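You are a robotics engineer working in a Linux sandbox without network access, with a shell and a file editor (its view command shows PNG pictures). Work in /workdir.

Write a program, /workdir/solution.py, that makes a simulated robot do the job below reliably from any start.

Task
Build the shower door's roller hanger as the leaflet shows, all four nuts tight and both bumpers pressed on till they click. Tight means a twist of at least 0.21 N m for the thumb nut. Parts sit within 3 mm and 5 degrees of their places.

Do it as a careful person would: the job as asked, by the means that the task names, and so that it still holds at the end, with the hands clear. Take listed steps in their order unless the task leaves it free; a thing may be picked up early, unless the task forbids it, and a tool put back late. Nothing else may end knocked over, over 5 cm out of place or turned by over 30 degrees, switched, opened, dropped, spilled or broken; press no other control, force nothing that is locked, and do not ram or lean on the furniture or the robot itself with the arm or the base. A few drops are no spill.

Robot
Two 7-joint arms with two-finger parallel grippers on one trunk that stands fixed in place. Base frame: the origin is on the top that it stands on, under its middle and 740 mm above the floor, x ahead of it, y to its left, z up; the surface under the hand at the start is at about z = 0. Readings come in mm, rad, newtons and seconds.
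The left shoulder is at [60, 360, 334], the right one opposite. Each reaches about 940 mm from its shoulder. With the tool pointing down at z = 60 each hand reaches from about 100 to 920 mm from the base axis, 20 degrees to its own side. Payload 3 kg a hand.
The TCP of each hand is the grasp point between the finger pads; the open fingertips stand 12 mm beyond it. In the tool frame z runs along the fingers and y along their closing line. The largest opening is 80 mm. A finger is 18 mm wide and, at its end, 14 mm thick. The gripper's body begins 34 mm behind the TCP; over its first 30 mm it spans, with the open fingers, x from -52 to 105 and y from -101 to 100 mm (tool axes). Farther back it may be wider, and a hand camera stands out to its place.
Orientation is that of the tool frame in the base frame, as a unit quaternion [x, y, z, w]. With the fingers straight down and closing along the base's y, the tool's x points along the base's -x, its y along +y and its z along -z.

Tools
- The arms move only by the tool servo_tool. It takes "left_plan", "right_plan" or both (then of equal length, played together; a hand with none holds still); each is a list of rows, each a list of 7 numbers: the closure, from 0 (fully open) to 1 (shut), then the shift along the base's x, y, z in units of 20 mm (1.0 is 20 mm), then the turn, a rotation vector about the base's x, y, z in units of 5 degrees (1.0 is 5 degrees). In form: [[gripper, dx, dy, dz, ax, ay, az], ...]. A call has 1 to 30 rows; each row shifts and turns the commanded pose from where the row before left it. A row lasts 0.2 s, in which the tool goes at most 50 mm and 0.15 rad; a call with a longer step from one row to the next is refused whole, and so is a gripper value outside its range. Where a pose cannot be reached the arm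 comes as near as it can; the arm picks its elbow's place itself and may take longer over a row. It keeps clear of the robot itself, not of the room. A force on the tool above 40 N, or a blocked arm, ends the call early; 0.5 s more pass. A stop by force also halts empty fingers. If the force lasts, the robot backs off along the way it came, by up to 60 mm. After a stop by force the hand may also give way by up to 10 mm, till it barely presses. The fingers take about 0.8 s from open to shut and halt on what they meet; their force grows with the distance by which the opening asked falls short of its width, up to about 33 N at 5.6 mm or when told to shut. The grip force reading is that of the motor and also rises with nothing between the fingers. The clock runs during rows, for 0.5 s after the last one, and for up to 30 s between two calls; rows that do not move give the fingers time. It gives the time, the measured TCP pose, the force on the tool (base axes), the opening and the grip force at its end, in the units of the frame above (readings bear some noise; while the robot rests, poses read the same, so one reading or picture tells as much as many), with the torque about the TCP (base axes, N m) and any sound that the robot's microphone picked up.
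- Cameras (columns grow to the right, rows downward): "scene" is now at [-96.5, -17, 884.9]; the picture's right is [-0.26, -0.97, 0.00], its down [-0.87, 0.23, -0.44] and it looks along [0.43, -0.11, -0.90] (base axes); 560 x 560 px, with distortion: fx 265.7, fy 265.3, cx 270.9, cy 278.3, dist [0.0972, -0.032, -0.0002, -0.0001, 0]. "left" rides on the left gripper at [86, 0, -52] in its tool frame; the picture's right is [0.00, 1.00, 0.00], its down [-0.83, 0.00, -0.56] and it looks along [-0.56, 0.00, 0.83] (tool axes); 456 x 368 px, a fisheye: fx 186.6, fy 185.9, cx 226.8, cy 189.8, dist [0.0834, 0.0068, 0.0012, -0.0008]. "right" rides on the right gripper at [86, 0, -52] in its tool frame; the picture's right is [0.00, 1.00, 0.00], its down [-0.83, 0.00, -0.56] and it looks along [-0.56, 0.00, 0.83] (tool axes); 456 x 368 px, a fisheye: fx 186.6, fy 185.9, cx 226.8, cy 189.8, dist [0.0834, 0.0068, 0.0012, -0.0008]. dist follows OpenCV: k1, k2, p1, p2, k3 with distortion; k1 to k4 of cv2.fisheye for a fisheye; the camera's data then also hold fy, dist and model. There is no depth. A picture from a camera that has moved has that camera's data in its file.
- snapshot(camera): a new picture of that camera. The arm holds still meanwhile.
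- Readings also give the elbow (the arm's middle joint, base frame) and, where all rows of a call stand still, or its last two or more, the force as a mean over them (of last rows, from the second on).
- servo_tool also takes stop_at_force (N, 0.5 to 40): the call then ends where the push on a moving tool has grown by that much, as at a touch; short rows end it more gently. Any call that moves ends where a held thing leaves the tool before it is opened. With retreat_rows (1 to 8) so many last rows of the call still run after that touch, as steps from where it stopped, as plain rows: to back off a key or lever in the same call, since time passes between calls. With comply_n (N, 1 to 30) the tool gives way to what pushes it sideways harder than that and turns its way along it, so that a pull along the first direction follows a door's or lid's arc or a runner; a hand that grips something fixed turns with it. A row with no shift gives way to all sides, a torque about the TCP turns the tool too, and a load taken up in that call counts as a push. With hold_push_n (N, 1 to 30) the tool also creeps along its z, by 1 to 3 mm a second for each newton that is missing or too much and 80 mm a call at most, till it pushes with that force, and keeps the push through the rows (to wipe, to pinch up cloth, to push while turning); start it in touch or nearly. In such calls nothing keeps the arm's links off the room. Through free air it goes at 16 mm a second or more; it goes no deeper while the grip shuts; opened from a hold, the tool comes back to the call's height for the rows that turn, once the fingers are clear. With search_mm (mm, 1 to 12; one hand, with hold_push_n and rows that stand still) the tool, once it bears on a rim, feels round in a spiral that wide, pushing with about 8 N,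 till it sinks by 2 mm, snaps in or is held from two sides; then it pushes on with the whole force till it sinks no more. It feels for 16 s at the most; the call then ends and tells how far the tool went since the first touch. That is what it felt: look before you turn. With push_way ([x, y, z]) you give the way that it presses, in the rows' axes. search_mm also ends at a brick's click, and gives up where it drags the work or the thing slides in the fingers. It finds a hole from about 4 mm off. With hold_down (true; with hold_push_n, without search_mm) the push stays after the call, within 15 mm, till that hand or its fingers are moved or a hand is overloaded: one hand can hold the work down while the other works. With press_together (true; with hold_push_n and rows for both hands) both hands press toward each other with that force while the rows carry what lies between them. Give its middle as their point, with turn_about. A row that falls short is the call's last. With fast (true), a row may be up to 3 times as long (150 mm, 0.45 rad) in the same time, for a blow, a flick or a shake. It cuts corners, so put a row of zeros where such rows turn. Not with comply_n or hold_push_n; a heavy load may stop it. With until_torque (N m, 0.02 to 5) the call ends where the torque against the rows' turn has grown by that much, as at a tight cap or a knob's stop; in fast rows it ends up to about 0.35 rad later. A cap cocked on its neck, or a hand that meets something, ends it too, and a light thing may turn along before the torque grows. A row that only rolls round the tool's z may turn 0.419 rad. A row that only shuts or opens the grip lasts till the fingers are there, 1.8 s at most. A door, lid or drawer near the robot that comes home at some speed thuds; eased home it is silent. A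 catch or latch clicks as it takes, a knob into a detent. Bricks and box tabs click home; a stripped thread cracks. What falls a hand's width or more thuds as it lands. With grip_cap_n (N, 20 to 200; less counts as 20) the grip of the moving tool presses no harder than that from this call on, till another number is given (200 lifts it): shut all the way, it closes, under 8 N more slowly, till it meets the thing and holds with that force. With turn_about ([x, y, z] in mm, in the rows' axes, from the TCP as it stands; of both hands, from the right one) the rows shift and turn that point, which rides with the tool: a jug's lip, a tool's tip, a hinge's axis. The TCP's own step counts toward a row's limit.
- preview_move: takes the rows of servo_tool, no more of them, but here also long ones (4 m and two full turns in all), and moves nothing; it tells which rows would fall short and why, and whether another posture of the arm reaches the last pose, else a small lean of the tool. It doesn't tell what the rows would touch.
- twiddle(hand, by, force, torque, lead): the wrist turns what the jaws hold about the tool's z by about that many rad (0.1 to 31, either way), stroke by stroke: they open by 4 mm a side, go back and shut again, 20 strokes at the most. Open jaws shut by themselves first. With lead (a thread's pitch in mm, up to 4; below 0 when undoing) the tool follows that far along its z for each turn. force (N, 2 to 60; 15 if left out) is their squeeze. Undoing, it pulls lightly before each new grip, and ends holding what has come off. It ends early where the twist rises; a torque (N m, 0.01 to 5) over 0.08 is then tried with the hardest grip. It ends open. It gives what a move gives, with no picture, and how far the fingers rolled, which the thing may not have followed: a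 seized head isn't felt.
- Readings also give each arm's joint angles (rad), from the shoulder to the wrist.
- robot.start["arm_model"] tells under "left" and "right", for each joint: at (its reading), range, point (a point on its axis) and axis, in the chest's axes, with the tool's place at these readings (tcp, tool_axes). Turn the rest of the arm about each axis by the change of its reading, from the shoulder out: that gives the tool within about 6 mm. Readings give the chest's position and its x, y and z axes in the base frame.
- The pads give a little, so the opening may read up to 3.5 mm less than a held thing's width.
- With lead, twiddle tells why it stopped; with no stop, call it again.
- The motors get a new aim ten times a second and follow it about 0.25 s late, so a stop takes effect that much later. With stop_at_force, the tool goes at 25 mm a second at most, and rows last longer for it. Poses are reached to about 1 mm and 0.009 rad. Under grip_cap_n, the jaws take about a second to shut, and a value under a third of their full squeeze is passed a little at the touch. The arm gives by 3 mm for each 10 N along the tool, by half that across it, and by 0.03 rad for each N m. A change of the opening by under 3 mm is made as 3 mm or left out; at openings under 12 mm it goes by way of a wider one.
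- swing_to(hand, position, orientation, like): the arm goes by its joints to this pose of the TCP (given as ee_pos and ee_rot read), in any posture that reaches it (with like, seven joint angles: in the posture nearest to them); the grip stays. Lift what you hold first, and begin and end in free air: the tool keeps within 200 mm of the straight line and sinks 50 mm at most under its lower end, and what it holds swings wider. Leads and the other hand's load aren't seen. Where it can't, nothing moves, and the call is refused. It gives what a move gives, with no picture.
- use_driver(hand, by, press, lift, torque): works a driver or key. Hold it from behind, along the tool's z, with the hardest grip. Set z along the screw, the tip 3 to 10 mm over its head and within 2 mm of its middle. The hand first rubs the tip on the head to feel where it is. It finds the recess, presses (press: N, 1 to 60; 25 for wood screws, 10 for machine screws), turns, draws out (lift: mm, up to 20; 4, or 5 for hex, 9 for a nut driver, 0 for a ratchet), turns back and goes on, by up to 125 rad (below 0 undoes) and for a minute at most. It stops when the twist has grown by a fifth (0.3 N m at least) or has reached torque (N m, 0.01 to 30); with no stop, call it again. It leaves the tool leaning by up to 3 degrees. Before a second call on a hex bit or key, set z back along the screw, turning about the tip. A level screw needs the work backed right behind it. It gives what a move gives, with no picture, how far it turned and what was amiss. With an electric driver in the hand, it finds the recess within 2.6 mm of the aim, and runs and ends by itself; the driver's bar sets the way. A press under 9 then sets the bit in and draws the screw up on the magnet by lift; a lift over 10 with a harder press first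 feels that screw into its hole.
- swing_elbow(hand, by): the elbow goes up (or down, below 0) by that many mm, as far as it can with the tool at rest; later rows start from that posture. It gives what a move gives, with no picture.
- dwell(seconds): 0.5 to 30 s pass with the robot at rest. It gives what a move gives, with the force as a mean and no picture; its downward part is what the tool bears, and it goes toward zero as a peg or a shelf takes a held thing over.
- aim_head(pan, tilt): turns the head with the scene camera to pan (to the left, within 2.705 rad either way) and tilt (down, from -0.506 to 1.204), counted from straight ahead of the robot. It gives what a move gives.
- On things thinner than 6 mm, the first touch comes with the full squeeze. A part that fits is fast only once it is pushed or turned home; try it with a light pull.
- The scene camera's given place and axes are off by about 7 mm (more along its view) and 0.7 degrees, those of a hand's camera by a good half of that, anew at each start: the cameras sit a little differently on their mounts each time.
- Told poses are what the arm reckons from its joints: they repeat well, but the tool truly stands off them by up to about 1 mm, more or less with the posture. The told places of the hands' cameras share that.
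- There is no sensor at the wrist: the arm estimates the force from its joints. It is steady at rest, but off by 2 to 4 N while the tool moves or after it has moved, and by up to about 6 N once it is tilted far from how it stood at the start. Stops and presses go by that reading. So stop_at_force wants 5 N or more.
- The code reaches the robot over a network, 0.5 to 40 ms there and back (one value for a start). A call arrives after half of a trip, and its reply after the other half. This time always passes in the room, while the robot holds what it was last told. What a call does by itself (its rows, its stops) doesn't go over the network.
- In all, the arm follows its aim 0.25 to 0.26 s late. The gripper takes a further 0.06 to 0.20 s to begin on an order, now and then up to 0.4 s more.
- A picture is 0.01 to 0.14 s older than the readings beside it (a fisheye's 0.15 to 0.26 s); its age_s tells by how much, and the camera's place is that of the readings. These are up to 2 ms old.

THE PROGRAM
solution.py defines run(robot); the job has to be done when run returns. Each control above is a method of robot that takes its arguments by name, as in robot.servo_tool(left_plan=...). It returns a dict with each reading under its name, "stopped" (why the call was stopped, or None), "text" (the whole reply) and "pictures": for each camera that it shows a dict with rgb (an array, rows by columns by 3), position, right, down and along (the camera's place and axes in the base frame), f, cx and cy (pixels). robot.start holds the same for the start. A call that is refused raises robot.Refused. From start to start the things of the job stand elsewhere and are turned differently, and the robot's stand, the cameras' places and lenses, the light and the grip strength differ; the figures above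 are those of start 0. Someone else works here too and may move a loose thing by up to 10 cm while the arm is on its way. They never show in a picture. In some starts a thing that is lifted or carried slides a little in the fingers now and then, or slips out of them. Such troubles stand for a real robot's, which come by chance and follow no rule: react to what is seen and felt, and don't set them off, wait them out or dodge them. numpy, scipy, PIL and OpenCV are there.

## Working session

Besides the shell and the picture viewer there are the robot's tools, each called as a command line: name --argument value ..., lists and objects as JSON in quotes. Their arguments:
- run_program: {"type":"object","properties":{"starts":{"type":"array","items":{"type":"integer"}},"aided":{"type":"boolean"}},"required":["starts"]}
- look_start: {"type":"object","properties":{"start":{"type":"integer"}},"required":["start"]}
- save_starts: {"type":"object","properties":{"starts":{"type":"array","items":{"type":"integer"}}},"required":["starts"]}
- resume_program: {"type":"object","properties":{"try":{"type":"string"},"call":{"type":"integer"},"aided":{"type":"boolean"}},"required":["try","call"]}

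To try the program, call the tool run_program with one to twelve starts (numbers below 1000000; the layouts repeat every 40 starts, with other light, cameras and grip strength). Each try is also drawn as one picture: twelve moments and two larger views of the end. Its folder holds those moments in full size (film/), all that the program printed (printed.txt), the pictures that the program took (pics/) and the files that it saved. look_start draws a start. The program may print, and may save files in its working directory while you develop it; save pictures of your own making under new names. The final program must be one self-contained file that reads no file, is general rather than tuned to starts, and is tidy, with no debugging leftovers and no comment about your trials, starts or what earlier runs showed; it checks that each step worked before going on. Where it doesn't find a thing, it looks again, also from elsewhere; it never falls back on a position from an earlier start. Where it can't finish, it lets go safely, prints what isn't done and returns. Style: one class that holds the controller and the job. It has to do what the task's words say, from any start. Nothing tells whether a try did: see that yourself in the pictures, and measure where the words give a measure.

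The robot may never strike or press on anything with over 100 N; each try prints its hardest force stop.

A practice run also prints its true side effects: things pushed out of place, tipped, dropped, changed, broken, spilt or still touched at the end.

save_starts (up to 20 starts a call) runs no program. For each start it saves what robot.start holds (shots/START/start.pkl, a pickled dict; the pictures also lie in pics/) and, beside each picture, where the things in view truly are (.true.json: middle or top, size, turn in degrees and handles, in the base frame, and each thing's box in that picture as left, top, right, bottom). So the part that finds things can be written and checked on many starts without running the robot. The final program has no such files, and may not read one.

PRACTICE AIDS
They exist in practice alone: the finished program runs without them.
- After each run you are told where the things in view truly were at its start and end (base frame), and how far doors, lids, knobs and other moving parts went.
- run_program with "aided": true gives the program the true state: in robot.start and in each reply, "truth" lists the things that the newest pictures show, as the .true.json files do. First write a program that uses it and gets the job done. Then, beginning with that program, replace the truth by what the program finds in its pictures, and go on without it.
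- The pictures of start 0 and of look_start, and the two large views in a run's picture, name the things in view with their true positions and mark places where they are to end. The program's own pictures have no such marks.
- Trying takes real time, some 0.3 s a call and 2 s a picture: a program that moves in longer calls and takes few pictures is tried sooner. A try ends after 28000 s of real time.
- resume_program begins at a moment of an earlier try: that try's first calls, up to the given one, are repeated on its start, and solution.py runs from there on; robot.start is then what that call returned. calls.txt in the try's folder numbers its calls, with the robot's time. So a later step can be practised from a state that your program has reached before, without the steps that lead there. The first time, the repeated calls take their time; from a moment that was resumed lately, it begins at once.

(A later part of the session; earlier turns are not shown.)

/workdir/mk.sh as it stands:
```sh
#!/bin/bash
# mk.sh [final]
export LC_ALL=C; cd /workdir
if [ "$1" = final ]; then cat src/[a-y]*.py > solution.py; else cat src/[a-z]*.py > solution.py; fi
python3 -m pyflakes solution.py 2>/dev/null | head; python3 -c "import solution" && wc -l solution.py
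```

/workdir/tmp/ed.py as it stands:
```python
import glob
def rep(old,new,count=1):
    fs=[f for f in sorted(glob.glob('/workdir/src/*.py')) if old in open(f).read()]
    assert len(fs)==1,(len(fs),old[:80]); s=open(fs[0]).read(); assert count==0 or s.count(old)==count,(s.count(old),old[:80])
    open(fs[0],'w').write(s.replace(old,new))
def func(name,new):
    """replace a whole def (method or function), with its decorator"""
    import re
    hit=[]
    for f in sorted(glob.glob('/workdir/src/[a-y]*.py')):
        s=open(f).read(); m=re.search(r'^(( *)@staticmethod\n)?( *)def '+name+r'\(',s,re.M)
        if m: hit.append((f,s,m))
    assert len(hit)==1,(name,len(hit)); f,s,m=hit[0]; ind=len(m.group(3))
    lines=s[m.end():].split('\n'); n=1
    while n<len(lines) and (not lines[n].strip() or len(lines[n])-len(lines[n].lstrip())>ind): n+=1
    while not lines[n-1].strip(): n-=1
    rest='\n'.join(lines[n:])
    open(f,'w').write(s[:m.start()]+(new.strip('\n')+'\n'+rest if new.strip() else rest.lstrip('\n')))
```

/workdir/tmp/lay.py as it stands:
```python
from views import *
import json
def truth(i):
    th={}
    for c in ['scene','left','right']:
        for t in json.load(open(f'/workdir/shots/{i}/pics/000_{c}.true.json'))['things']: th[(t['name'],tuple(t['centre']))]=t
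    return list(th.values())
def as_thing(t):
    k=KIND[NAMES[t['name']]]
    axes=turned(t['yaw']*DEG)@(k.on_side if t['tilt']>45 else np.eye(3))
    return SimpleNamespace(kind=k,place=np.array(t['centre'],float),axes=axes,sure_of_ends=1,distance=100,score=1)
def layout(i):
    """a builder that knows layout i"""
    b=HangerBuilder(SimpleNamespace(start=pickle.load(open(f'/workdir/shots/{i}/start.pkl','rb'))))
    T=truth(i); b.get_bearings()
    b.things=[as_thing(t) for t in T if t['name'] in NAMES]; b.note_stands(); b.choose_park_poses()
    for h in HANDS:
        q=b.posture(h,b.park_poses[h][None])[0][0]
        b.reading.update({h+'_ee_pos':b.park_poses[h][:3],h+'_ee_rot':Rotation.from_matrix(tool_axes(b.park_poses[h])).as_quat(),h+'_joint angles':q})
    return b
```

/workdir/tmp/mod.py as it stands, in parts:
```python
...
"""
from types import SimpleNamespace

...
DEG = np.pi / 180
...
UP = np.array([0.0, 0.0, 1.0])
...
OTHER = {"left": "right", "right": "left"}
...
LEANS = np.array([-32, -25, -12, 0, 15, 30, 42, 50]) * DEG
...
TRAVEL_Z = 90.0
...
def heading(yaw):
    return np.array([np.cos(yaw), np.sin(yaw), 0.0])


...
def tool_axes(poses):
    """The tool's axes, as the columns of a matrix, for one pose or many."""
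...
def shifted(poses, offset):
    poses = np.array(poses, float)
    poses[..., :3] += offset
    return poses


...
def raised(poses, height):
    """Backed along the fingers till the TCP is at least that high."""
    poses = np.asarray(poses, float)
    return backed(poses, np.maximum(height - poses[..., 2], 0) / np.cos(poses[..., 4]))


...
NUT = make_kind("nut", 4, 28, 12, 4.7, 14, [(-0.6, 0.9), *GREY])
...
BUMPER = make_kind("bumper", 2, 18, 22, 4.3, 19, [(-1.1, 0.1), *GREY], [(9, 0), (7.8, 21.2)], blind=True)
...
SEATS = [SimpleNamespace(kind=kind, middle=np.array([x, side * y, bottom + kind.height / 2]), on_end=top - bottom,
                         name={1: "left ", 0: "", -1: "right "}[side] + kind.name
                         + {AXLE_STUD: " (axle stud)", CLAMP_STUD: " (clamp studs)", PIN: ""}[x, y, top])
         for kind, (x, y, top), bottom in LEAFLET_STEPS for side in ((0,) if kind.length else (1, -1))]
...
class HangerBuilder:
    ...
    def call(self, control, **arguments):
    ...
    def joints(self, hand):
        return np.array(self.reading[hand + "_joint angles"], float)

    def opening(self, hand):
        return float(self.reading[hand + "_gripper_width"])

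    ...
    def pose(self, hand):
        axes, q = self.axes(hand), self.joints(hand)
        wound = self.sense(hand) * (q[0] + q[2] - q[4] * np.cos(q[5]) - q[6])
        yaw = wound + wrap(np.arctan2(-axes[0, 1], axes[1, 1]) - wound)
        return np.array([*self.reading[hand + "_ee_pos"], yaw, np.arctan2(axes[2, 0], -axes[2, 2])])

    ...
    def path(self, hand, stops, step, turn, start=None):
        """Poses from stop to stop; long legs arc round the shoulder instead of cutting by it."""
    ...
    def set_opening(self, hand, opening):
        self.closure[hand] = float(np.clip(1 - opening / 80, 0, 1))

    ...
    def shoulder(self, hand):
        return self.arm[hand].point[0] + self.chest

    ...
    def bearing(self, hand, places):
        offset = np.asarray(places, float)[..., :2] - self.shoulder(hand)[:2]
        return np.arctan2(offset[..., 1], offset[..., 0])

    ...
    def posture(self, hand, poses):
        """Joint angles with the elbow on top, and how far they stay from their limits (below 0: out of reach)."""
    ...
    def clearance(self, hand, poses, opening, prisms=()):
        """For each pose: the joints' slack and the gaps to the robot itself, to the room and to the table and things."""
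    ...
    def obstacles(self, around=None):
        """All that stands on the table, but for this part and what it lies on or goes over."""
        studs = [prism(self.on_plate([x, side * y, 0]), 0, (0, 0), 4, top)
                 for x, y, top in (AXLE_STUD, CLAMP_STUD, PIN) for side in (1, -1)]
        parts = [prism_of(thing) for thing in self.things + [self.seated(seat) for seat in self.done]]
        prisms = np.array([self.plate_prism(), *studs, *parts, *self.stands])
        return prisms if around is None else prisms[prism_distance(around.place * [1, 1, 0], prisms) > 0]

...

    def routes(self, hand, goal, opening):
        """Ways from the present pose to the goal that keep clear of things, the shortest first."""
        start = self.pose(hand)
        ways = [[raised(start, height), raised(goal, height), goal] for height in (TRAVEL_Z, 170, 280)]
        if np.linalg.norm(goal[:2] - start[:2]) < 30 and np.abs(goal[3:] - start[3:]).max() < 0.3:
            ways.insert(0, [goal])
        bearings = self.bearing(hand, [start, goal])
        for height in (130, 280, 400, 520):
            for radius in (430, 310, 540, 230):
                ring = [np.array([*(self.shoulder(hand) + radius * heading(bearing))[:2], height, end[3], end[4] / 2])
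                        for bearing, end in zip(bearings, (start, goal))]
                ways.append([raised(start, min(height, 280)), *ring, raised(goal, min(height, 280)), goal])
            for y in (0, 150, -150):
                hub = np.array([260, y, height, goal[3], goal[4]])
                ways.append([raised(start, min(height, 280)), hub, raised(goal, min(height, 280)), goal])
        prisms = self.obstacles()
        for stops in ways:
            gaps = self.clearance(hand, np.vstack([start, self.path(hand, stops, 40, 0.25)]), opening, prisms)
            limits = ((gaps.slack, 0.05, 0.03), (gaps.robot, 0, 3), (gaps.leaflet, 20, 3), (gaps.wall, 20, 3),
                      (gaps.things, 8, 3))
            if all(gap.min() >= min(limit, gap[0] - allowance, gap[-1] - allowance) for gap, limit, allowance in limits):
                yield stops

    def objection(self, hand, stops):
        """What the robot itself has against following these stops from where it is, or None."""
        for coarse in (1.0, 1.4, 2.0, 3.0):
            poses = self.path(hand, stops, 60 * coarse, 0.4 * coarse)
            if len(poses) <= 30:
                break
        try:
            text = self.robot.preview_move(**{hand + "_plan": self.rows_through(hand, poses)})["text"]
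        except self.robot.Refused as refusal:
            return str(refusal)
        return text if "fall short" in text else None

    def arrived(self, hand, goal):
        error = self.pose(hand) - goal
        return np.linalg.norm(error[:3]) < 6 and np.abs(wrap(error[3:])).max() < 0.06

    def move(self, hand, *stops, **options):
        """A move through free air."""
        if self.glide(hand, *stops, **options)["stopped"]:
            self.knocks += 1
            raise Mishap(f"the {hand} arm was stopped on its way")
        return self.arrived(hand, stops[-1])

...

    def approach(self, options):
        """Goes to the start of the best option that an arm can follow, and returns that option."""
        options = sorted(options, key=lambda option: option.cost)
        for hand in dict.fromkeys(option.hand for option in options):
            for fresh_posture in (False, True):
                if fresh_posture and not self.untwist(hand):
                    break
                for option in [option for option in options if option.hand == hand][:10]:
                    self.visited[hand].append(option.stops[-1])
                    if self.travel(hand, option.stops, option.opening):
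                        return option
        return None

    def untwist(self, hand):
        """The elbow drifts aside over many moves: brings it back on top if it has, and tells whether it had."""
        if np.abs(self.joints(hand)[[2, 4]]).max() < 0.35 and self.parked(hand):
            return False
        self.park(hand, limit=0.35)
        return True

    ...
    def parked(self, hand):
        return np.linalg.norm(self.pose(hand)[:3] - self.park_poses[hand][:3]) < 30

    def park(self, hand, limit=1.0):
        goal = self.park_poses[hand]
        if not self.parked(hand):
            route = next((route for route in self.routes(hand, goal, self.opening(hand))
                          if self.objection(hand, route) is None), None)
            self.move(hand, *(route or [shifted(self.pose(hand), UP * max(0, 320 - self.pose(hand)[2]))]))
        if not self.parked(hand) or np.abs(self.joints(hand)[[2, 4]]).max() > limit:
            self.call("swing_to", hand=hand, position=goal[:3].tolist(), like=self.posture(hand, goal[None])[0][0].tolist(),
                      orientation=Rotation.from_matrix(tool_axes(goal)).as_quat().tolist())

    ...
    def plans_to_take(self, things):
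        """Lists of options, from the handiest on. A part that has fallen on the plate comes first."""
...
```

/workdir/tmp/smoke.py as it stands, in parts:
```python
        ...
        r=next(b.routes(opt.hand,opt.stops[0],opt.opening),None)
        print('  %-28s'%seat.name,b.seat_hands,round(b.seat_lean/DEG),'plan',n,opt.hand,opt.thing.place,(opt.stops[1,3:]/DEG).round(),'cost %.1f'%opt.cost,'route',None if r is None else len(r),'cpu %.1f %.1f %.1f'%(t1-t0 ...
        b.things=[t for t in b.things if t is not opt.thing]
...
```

```bash
cd /workdir/tmp && cat > rt.py <<'EOF'
from lay import *
def why(b,hand,goal,opening):
    start=b.pose(hand); prisms=b.obstacles()
    old=b.clearance; out=[]
    def spy(h,poses,o,p=()):
        g=old(h,poses,o,p); out.append([(n,round(float(getattr(g,n).min()),2),int(getattr(g,n).argmin()),len(poses),round(float(getattr(g,n)[-1]),2)) for n,l,a in (('slack',.05,.03),('robot',0,3),('leaflet',20,3),('wall',20,3),('things',8,3)) if getattr(g,n).min()<min(l,getattr(g,n)[0]-a,getattr(g,n)[-1]-a)]); return g
    b.clearance=spy; r=list(b.routes(hand,goal,opening)); del b.clearance
    return r,out
for i,place in ((22,(-12,-95)),(22,(11,142)),(12,(42,-250)),(12,(247,-106))):
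    b=layout(i); th=min(b.things,key=lambda t:np.linalg.norm(t.place[:2]-place))
    k=[s.kind for s in SEATS].index(th.kind); b.things=[t for t in b.things if t.kind in (NUT,BUMPER)]; b.done=SEATS[:12]
    for n,plan in enumerate(b.plans_to_take([th])):
        if plan:
            plan=sorted(plan,key=lambda o:o.cost)
            print(i,th.kind.name,th.place,'plan',n,len(plan))
            for o in plan[:5]:
                r,out=why(b,o.hand,o.stops[0],o.opening)
                print('   ',o.hand,(o.stops[1,3:]/DEG).round(),'cost %.1f'%o.cost,'routes',len(r), '' if r else out[:5])
EOF
python3 rt.py 2>&1 | cut -c1-330
```

```text
22 nut [-12. -95.   6.] plan 4 6
    right [213.  42.] cost 8.7 routes 0 [[('robot', -51.22, 9, 20, 31.28)], [('robot', -57.63, 8, 22, 31.28)], [('slack', -0.17, 16, 26, 0.14), ('robot', -71.77, 7, 26, 31.28)], [('robot', -81.02, 22, 35, 31.28)], [('slack', 0.03, 14, 32, 0.14), ('robot', -44.99, 21, 32, 31.28)]]
    right [228.  30.] cost 9.3 routes 0 [[('slack', -0.08, 15, 20, 0.07), ('robot', -29.2, 12, 20, 33.72), ('wall', 2.13, 11, 20, 237.95)], [('slack', -0.16, 16, 21, 0.07), ('robot', -23.11, 11, 21, 33.72), ('wall', -20.47, 12, 21, 237.95)], [('slack', -0.13, 19, 23, 0.07), ('robot', -20.78, 7, 23, 33.72), ('wall', -50.35, 15, 2
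    right [228.  42.] cost 9.6 routes 0 [[('slack', -0.04, 16, 20, 0.08), ('robot', -36.51, 9, 20, 27.21), ('wall', 11.06, 10, 20, 277.15)], [('slack', -0.06, 18, 23, 0.08), ('robot', -37.79, 8, 23, 27.21), ('wall', 3.4, 10, 23, 277.15)], [('slack', -3.25, 17, 26, 0.08), ('robot', -46.43, 7, 26, 27.21)], [('slack', -0.06, 32, 36
    right [213.  50.] cost 9.8 routes 0 [[('robot', -63.86, 9, 20, 22.3)], [('slack', -0.14, 17, 23, 0.13), ('robot', -74.06, 8, 23, 22.3)], [('slack', -0.35, 20, 32, 0.13), ('robot', -65.64, 8, 32, 22.3)], [('slack', -0.03, 31, 36, 0.13), ('robot', -82.0, 22, 36, 22.3)], [('slack', -0.03, 28, 33, 0.13), ('robot', -49.19, 21, 33
    right [228.  50.] cost 10.1 routes 0 [[('slack', 0.01, 16, 20, 0.1), ('robot', -43.58, 8, 20, 15.72), ('wall', 19.08, 9, 20, 307.48)], [('slack', -0.24, 18, 25, 0.1), ('robot', -50.22, 8, 25, 15.72)], [('slack', -3.1, 21, 30, 0.1), ('robot', -67.4, 7, 30, 15.72)], [('slack', -0.07, 33, 38, 0.1), ('robot', -75.83, 23, 38, 15.
22 nut [-12. -95.   6.] plan 5 83
    right [213.  42.] cost 7.8 routes 0 [[('robot', -51.22, 9, 20, 31.28)], [('robot', -57.63, 8, 22, 31.28)], [('slack', -0.17, 16, 26, 0.14), ('robot', -71.77, 7, 26, 31.28)], [('robot', -81.02, 22, 35, 31.28)], [('slack', 0.03, 14, 32, 0.14), ('robot', -44.99, 21, 32, 31.28)]]
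    right [221.  42.] cost 7.9 routes 0 [[('slack', 0.02, 16, 20, 0.11), ('robot', -44.44, 9, 20, 28.34), ('wall', 18.99, 9, 20, 282.81)], [('slack', 0.02, 19, 23, 0.11), ('robot', -47.71, 8, 23, 28.34), ('wall', 16.11, 9, 23, 282.81)], [('slack', -0.24, 17, 26, 0.11), ('robot', -57.83, 7, 26, 28.34)], [('slack', 0.02, 32, 36, 0
    right [228.  30.] cost 8.5 routes 0 [[('slack', -0.08, 15, 20, 0.07), ('robot', -29.2, 12, 20, 33.72), ('wall', 2.13, 11, 20, 237.95)], [('slack', -0.16, 16, 21, 0.07), ('robot', -23.11, 11, 21, 33.72), ('wall', -20.47, 12, 21, 237.95)], [('slack', -0.13, 19, 23, 0.07), ('robot', -20.78, 7, 23, 33.72), ('wall', -50.35, 15, 2
    right [228.  42.] cost 8.6 routes 0 [[('slack', -0.04, 16, 20, 0.08), ('robot', -36.51, 9, 20, 27.21), ('wall', 11.06, 10, 20, 277.15)], [('slack', -0.06, 18, 23, 0.08), ('robot', -37.79, 8, 23, 27.21), ('wall', 3.4, 10, 23, 277.15)], [('slack', -3.25, 17, 26, 0.08), ('robot', -46.43, 7, 26, 27.21)], [('slack', -0.06, 32, 36
    right [236.  42.] cost 9.0 routes 0 [[('slack', -0.1, 16, 20, 0.05), ('robot', -28.16, 9, 20, 27.9), ('wall', 1.86, 11, 20, 271.6)], [('slack', -0.16, 18, 23, 0.05), ('robot', -27.18, 8, 23, 27.9), ('wall', -12.74, 11, 23, 271.6)], [('slack', -3.32, 18, 27, 0.05), ('robot', -33.14, 7, 27, 27.9), ('wall', -0.86, 13, 27, 271.6
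22 nut [-12. -95.   6.] plan 6 17
    left [-157.   55.] cost 3.0 routes 0 [[('robot', -68.88, 42, 50, 27.24)], [('robot', -111.27, 47, 63, 27.24), ('wall', 2.22, 37, 63, 403.68)], [('slack', -1.0, 50, 82, 0.59), ('robot', -107.31, 58, 82, 27.24), ('wall', -77.62, 46, 82, 403.68)], [('robot', -77.04, 41, 52, 27.24)], [('slack', 0.03, 8, 47, 0.59), ('robot', -62.
    left [-157.   50.] cost 3.4 routes 0 [[('robot', -84.76, 42, 49, 27.12)], [('robot', -110.33, 46, 59, 27.12)], [('slack', -1.0, 56, 76, 0.61), ('robot', -110.62, 55, 76, 27.12), ('wall', -35.74, 43, 76, 401.0)], [('robot', -69.27, 42, 51, 27.12)], [('slack', 0.03, 8, 46, 0.61), ('robot', -63.84, 33, 46, 27.12)]]
    left [-150.   55.] cost 4.8 routes 0 [[('robot', -65.22, 43, 51, 14.55)], [('robot', -111.03, 49, 64, 14.55), ('leaflet', 10.65, 41, 64, 268.15), ('wall', -14.7, 38, 64, 389.55)], [('slack', -1.0, 48, 84, 0.66), ('robot', -104.85, 59, 84, 14.55), ('wall', -100.74, 48, 84, 389.55)], [('robot', -80.72, 42, 53, 14.55)], [('slac
    right [210.  42.] cost 5.5 routes 0 [[('robot', -53.35, 9, 19, 31.73)], [('robot', -62.25, 8, 21, 31.73)], [('slack', -0.14, 17, 26, 0.14), ('robot', -66.71, 8, 26, 31.73)], [('robot', -85.0, 22, 34, 31.73)], [('slack', 0.03, 14, 31, 0.14), ('robot', -46.7, 21, 31, 31.73)]]
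    left [-165.   55.] cost 5.9 routes 0 [[('robot', -82.14, 41, 49, 40.84)], [('robot', -116.69, 47, 62, 40.84)], [('slack', -1.0, 54, 81, 0.52), ('robot', -117.21, 56, 81, 40.84), ('wall', -53.7, 44, 81, 418.58)], [('robot', -73.51, 41, 52, 40.84)], [('slack', 0.03, 8, 47, 0.52), ('robot', -68.57, 33, 47, 40.84)]]
22 bumper [ 11. 142.   9.] plan 5 229
    left [-314.  -25.] cost 15.0 routes 0 [[('robot', -61.82, 41, 45, -5.13)], [('robot', -72.01, 42, 49, -5.13)], [('robot', -61.47, 41, 52, -5.13)], [('robot', -67.13, 42, 51, -5.13)], [('slack', 0.01, 14, 42, 0.1), ('robot', -64.55, 36, 42, -5.13)]]
    left [-314.  -25.] cost 17.3 routes 0 [[('robot', -64.96, 41, 45, -5.87)], [('robot', -70.84, 42, 49, -5.87)], [('robot', -65.13, 41, 52, -5.87)], [('robot', -67.55, 42, 51, -5.87)], [('slack', 0.01, 14, 42, 0.11), ('robot', -64.4, 36, 42, -5.87)]]
    left [-314.  -32.] cost 17.3 routes 0 [[('robot', -69.56, 42, 47, -7.86)], [('robot', -60.73, 41, 49, -7.86)], [('robot', -52.56, 49, 53, -7.86)], [('robot', -71.61, 45, 51, -7.86)], [('slack', 0.0, 14, 43, 0.19), ('robot', -73.97, 36, 43, -7.86)]]
    left [-314.  -25.] cost 19.4 routes 0 [[('robot', -67.51, 42, 46, -6.39)], [('robot', -67.66, 42, 49, -6.39)], [('robot', -68.77, 41, 52, -6.39)], [('robot', -67.99, 42, 50, -6.39)], [('slack', 0.01, 14, 41, 0.12), ('robot', -64.05, 36, 41, -6.39)]]
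    right [226. -25.] cost 26.7 routes 0 [[('robot', -8.9, 18, 20, 6.52)], [('robot', -30.57, 17, 21, 6.52)], [('robot', -57.92, 15, 23, 6.52)], [('robot', -47.36, 26, 32, 6.52)], [('slack', -0.0, 18, 35, 0.97), ('robot', -54.11, 28, 35, 6.52)]]
22 bumper [ 11. 142.   9.] plan 6 50
    right [180. -32.] cost 3.5 routes 16 
    right [ 0. 55.] cost 3.7 routes 18 
    right [ 0. 50.] cost 3.7 routes 16 
    right [ 0. 42.] cost 3.7 routes 15 
    right [188. -25.] cost 4.6 routes 15 
12 nut [  42. -250.    6.] plan 5 2
    right [81. 55.] cost 21.0 routes 0 [[('robot', -33.88, 40, 44, 2.18)], [('robot', -40.02, 41, 46, 2.18)], [('robot', -57.94, 39, 51, 2.18), ('wall', -26.16, 22, 51, 500.73)], [('robot', -40.47, 44, 50, 2.18)], [('slack', 0.03, 8, 40, 0.24), ('robot', -51.76, 34, 40, 2.18)]]
    right [74. 55.] cost 22.2 routes 0 [[('robot', -2.54, 39, 43, 18.71)], [('robot', -12.53, 40, 45, 18.71)], [('robot', -22.5, 45, 50, 18.71), ('wall', -27.72, 22, 50, 485.76)], [('robot', -18.35, 45, 51, 18.71)], [('slack', 0.03, 8, 40, 0.23), ('robot', -48.03, 33, 40, 18.71)]]
12 nut [  42. -250.    6.] plan 6 10
    right [75. 55.] cost 10.2 routes 0 [[('robot', -8.8, 40, 43, 13.71)], [('robot', -17.62, 40, 45, 13.71)], [('robot', -26.41, 44, 49, 13.71), ('wall', -21.37, 21, 49, 490.36)], [('robot', -23.24, 45, 51, 13.71)], [('slack', 0.03, 8, 40, 0.23), ('robot', -49.58, 33, 40, 13.71)]]
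    right [68. 55.] cost 10.9 routes 4 
    right [60. 55.] cost 11.6 routes 12 
    right [82. 50.] cost 12.3 routes 0 [[('robot', -11.2, 41, 44, 10.47)], [('robot', -42.44, 39, 45, 10.47)], [('robot', -46.58, 45, 49, 10.47)], [('robot', -45.33, 45, 50, 10.47)], [('slack', 0.03, 8, 39, 0.17), ('robot', -45.96, 33, 39, 10.47)]]
    right [52. 55.] cost 12.3 routes 12 
12 bumper [ 247. -106.    9.] plan 4 15
    left [-86.  42.] cost 4.6 routes 0 [[('robot', -8.62, 41, 44, 31.4), ('leaflet', -29.0, 28, 44, 158.2), ('wall', -47.27, 25, 44, 331.48)], [('robot', -55.46, 46, 52, 31.4), ('leaflet', -22.47, 35, 52, 158.2), ('wall', -87.56, 28, 52, 331.48)], [('slack', -1.0, 42, 63, 0.94), ('robot', -52.95, 58, 63, 31.4), ('leaflet', 5.48,
    left [-86.  50.] cost 4.8 routes 0 [[('robot', -36.89, 43, 46, 22.42), ('leaflet', -37.54, 30, 46, 152.19), ('wall', -76.09, 26, 46, 330.64)], [('slack', -1.0, 43, 56, 0.8), ('robot', -80.6, 50, 56, 22.42), ('leaflet', -29.0, 38, 56, 152.19), ('wall', -129.68, 31, 56, 330.64)], [('slack', -1.0, 37, 71, 0.8), ('robot', -76.42
    left [-266.  -25.] cost 5.3 routes 1 
    left [-266.  -32.] cost 5.7 routes 1 
    left [-86.   0.] cost 22.0 routes 24 
12 bumper [ 247. -106.    9.] plan 5 372
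    left [-79.  42.] cost 4.4 routes 0 [[('leaflet', -29.0, 28, 44, 151.37), ('wall', -50.68, 25, 44, 321.93)], [('robot', -25.75, 47, 52, 40.82), ('leaflet', -25.18, 35, 52, 151.37), ('wall', -92.9, 29, 52, 321.93)], [('slack', -1.0, 41, 63, 0.93), ('robot', -22.99, 58, 63, 40.82), ('leaflet', 5.1, 41, 63, 151.37), ('wall', -15
    left [-86.  42.] cost 4.6 routes 0 [[('robot', -8.62, 41, 44, 31.4), ('leaflet', -29.0, 28, 44, 158.2), ('wall', -47.27, 25, 44, 331.48)], [('robot', -55.46, 46, 52, 31.4), ('leaflet', -22.47, 35, 52, 158.2), ('wall', -87.56, 28, 52, 331.48)], [('slack', -1.0, 42, 63, 0.94), ('robot', -52.95, 58, 63, 31.4), ('leaflet', 5.48,
    left [-86.  50.] cost 4.8 routes 0 [[('robot', -36.89, 43, 46, 22.42), ('leaflet', -37.54, 30, 46, 152.19), ('wall', -76.09, 26, 46, 330.64)], [('slack', -1.0, 43, 56, 0.8), ('robot', -80.6, 50, 56, 22.42), ('leaflet', -29.0, 38, 56, 152.19), ('wall', -129.68, 31, 56, 330.64)], [('slack', -1.0, 37, 71, 0.8), ('robot', -76.42
    left [-79.  50.] cost 4.8 routes 0 [[('robot', -16.41, 43, 46, 29.61), ('leaflet', -38.84, 31, 46, 144.45), ('wall', -80.56, 27, 46, 319.51)], [('slack', -1.0, 43, 56, 0.77), ('robot', -38.69, 51, 56, 29.61), ('leaflet', -29.0, 38, 56, 144.45), ('wall', -136.86, 31, 56, 319.51)], [('slack', -1.0, 36, 70, 0.77), ('robot', -36
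    left [-258.  -32.] cost 4.9 routes 1 
12 bumper [ 247. -106.    9.] plan 6 171
    left [-67.  42.] cost 0.8 routes 3 
    left [-60.  50.] cost 0.8 routes 0 [[('leaflet', -41.18, 30, 44, 138.89), ('wall', -78.0, 26, 44, 265.04)], [('slack', -1.0, 41, 53, 0.74), ('leaflet', -29.0, 36, 53, 138.89), ('wall', -138.85, 31, 53, 265.04)], [('slack', -1.0, 35, 66, 0.74), ('leaflet', 3.91, 46, 66, 138.89), ('wall', -223.94, 38, 66, 265.04)], [('slack', 
    left [-60.  42.] cost 0.8 routes 3 
    left [-53.  50.] cost 0.8 routes 0 [[('leaflet', -44.62, 30, 44, 136.16), ('wall', -78.32, 27, 44, 246.8)], [('slack', -1.0, 42, 53, 0.77), ('leaflet', -29.0, 36, 53, 136.16), ('wall', -140.16, 31, 53, 246.8)], [('slack', -1.0, 35, 65, 0.77), ('leaflet', 3.62, 46, 65, 136.16), ('wall', -227.64, 38, 65, 246.8)], [('slack', 0.
    left [-53.  42.] cost 0.8 routes 3 
```

```bash
cd /workdir && python3 - <<'EOF'
import sys; sys.path.insert(0,'tmp')
from ed import *
func('routes','''
    def routes(self, hand, goal, opening):
        """Ways from the present pose to the goal that keep clear of things, the simplest first."""
        start, prisms = self.pose(hand), self.obstacles()

        def gaps(poses):
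            gaps = self.clearance(hand, poses, opening, prisms)
            return np.c_[100 * gaps.slack, gaps.robot, gaps.leaflet, gaps.wall, gaps.things]

        limits = np.minimum([5, 0, 20, 20, 8], gaps(np.array([start, goal])).min(0) - 3)

        def clear_part(start, stops):
            """The poses of a way as far as it is clear, and whether that is all of it."""
            poses = self.path(hand, stops, 30, 0.2, start)
            clear = np.logical_and.accumulate(np.all(gaps(poses) >= limits, 1))
            return poses[clear], clear[-1]

        for stops in chain(self.plain_ways(hand, start, goal), self.winding_ways(start, goal, clear_part)):
            if clear_part(start, stops)[1]:
                yield stops

    def plain_ways(self, hand, start, goal):
        if np.linalg.norm(goal[:2] - start[:2]) < 30 and np.abs(goal[3:] - start[3:]).max() < 0.3:
            yield [goal]
        for height in (TRAVEL_Z, 170, 280):
            yield [raised(start, height), raised(goal, height), goal]
        for height in (130, 280, 400):
            for radius in (430, 310, 540):
                ring = [np.r_[(self.shoulder(hand) + radius * heading(self.bearing(hand, end)))[:2], height, end[3], end[4] / 2]
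                        for end in (start, goal)]
                yield [raised(start, min(height, 280)), *ring, raised(goal, min(height, 280)), goal]

    @staticmethod
    def winding_ways(start, goal, clear_part):
        """Ways found by growing a tree of clear legs at random from each end till the two trees meet."""
        random, weights = np.random.default_rng(0), np.array([1, 1, 1, 120, 200])
        trees = [[start], [start, raised(start, TRAVEL_Z)]], [[goal], [goal, raised(goal, TRAVEL_Z)]]

        def grow(tree, target):
            branch = min(tree, key=lambda branch: np.linalg.norm((branch[-1] - target) * weights))
            poses, reached = clear_part(branch[-1], [target])
            tree += [branch + [pose] for pose in poses[-1:]]
            return len(poses), reached

        for turn in range(160):
            tree, other = trees[turn % 2], trees[1 - turn % 2]
            target = tree[random.integers(len(tree))][-1] + random.normal(size=5) * [130, 130, 110, 0.6, 0.35]
            target[2], target[4] = np.clip(target[2], TRAVEL_Z, 600), np.clip(target[4], LEANS[0], LEANS[-1])
            if grow(tree, target)[0] and grow(other, tree[-1][-1])[1]:
                way, stops = trees[0][-1] + trees[1][-1][-2::-1], [start]
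                while len(way) > 1:
                    way = way[next((i for i in range(len(way) - 1, 1, -1) if clear_part(way[0], [way[i]])[1]), 1):]
                    stops.append(way[0])
                yield stops[1:]
''')
rep("from types import SimpleNamespace","from itertools import chain\nfrom types import SimpleNamespace")
EOF
cd tmp; cat > rt.py <<'EOF'
from lay import *
for i,place in ((22,(-12,-95)),(22,(11,142)),(22,(-112,60)),(12,(42,-250)),(12,(247,-106))):
    b=layout(i); th=min(b.things,key=lambda t:np.linalg.norm(t.place[:2]-place))
    k=[s.kind for s in SEATS].index(th.kind); b.things=[t for t in b.things if t.kind in (NUT,BUMPER)]; b.done=SEATS[:12]
    for n,plan in enumerate(b.plans_to_take([th])):
        if plan:
            plan=sorted(plan,key=lambda o:o.cost)
            print(i,th.kind.name,th.place,'plan',n,len(plan))
            for o in plan[:3]:
                t0=time.process_time(); r=next(b.routes(o.hand,o.stops[0],o.opening),None)
                print('   ',o.hand,(o.stops[1,3:]/DEG).round(),'cost %.1f'%o.cost,'route',r and (len(r),len(b.path(o.hand,r,45,.13))),'cpu %.1f'%(time.process_time()-t0))
            break
EOF
python3 rt.py 2>&1 | cut -c1-330
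```

```text
22 nut [-12. -95.   6.] plan 4 6
    right [213.  42.] cost 8.7 route None cpu 2.1
    right [228.  30.] cost 9.3 route None cpu 1.9
    right [228.  42.] cost 9.6 route None cpu 1.9
22 bumper [ 11. 142.   9.] plan 5 229
    left [-314.  -25.] cost 15.0 route (3, 60) cpu 2.1
    left [-314.  -25.] cost 17.3 route None cpu 3.3
    left [-314.  -32.] cost 17.3 route None cpu 3.0
22 nut [-112.   60.    6.] plan 3 6
    left [-30.   0.] cost 6.1 route None cpu 3.3
    left [-45.   0.] cost 6.2 route None cpu 3.2
    left [-75.   0.] cost 6.6 route None cpu 3.2
12 nut [  42. -250.    6.] plan 5 2
    right [81. 55.] cost 21.0 route (1, 36) cpu 0.3
    right [74. 55.] cost 22.2 route (1, 36) cpu 0.3
12 bumper [ 247. -106.    9.] plan 4 15
    left [-86.  42.] cost 4.6 route (2, 36) cpu 0.6
    left [-86.  50.] cost 4.8 route (2, 38) cpu 0.8
    left [-266.  -25.] cost 5.3 route (2, 53) cpu 0.9
```

```bash
cd /workdir/tmp; cat > rt2.py <<'EOF'
from lay import *
import mod
b=layout(22); print(b.park_poses, b.leaflet, b.plate)
b.things=[t for t in b.things if t.kind in (NUT,BUMPER)]; b.done=SEATS[:12]
def winding_ways(start, goal, clear_part,N=1500):
        random, weights = np.random.default_rng(0), np.array([1, 1, 1, 120, 200])
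        trees = [[start], [start, raised(start, TRAVEL_Z)]], [[goal], [goal, raised(goal, TRAVEL_Z)]]
        def grow(tree, target):
            branch = min(tree, key=lambda branch: np.linalg.norm((branch[-1] - target) * weights))
            poses, reached = clear_part(branch[-1], [target])
            tree += [branch + [pose] for pose in poses[-1:]]
            return len(poses), reached
        for turn in range(N):
            tree, other = trees[turn % 2], trees[1 - turn % 2]
            target = tree[random.integers(len(tree))][-1] + random.normal(size=5) * [130, 130, 110, 0.6, 0.35]
            target[2], target[4] = np.clip(target[2], TRAVEL_Z, 600), np.clip(target[4], LEANS[0], LEANS[-1])
            if grow(tree, target)[0] and grow(other, tree[-1][-1])[1]:
                way, stops = trees[0][-1] + trees[1][-1][-2::-1], [start]
                print('met at',turn,len(way),[len(t) for t in trees])
                while len(way) > 1:
                    way = way[next((i for i in range(len(way) - 1, 1, -1) if clear_part(way[0], [way[i]])[1]), 1):]
                    stops.append(way[0])
                yield stops[1:]
        for t in trees: P=np.array([x[-1] for x in t]); print(len(t),P.min(0),P.max(0))
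b.winding_ways=winding_ways
for place in ((-12,-95),(-112,60)):
    th=min(b.things,key=lambda t:np.linalg.norm(t.place[:2]-place))
    for n,plan in enumerate(b.plans_to_take([th])):
        if plan:
            plan=sorted(plan,key=lambda o:o.cost)
            for o in plan[:1]:
                t0=time.process_time(); r=next(b.routes(o.hand,o.stops[0],o.opening),None)
                print('   ',o.hand,o.stops[0],'cost %.1f'%o.cost,'cpu %.1f'%(time.process_time()-t0)); print(np.array(r))
            break
EOF
python3 rt2.py 2>&1 | cut -c1-330
```

```text
{'left': array([ 59.9 , 839.9 , 300.  ,   1.57,   0.  ]), 'right': array([ 209.9 , -100.29,  620.  ,    1.05,    0.  ])} [379.56 -87.56  -0.73] [196.    16.     0.    -0.79]
met at 329 19 [145, 101]
    right [ -37.25 -111.4    49.81    3.72    0.73] cost 8.7 cpu 4.0
[[ 302.64 -101.84  219.74    2.97    0.58]
 [ 148.97 -101.61   90.      3.07    0.7 ]
 [  27.58 -151.42  117.29    2.59    0.74]
 [ -67.6  -131.11   90.      3.72    0.73]
 [ -37.25 -111.4    49.81    3.72    0.73]]
met at 344 13 [173, 216]
    left [-112.     60.     59.     -0.52    0.  ] cost 6.1 cpu 6.8
[[ -17.44  260.11  341.87   -3.      0.41]
 [-132.56   86.76  131.84   -0.56    0.24]
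 [-112.     60.     59.     -0.52    0.  ]]
```

```bash
cd /workdir && python3 - <<'EOF'
import sys; sys.path.insert(0,'tmp')
from ed import *
rep("def routes(self, hand, goal, opening):","def routes(self, hand, goal, opening, winding):")
rep("for stops in chain(self.plain_ways(hand, start, goal), self.winding_ways(start, goal, clear_part)):",
    "for stops in chain(self.plain_ways(hand, start, goal), self.winding_ways(start, goal, clear_part) if winding else ()):")
rep("for turn in range(160):","for turn in range(700):")
func('travel','''
    def travel(self, hand, stops, opening, winding):
        """Goes to the first of the stops, if the arm can get there and on through the others."""
        for route in islice(self.routes(hand, stops[0], opening, winding), 6 if winding else 3):
            objection = self.objection(hand, [*route, *stops[1:]])
            if objection is None:
                if not self.held:
                    self.set_opening(hand, opening)
                return self.move(hand, *route, step=25.0 if self.held else 45.0)
            if "no clear posture" in objection:
                break
        return False
''')
func('approach','''
    def approach(self, options):
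        """Goes to the start of the best option that an arm can follow, and returns that option."""
        options = sorted(options, key=lambda option: option.cost)
        for winding, hand in product((False, True), dict.fromkeys(option.hand for option in options)):
            self.park(OTHER[hand])
            for fresh_posture in (False, True):
                if fresh_posture and not self.untwist(hand):
                    break
                for option in [option for option in options if option.hand == hand][:2 if winding else 10]:
                    self.visited[hand].append(option.stops[-1])
                    if self.travel(hand, option.stops, option.opening, winding):
                        return option
        return None
''')
func('park','''
    def park(self, hand, limit=1.0):
        goal = self.park_poses[hand]
        if not self.parked(hand) and not self.travel(hand, [goal], self.opening(hand), winding=True):
            self.move(hand, shifted(self.pose(hand), UP * max(0, 320 - self.pose(hand)[2])))
        if not self.parked(hand) or np.abs(self.joints(hand)[[2, 4]]).max() > limit:
            self.call("swing_to", hand=hand, position=goal[:3].tolist(), like=self.posture(hand, goal[None])[0][0].tolist(),
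                      orientation=Rotation.from_matrix(tool_axes(goal)).as_quat().tolist())
''')
rep("from itertools import chain","from itertools import chain, islice, product")
EOF
grep -n "set_opening" src/*.py; ./mk.sh
```

```text
src/b0_motion.py:101:    def set_opening(self, hand, opening):
src/b0_motion.py:105:        self.set_opening(hand, opening)
src/c0_plan.py:133:                    self.set_opening(hand, opening)
src/f0_job.py:102:                self.set_opening(hand, self.opening(hand))
1636 solution.py
```

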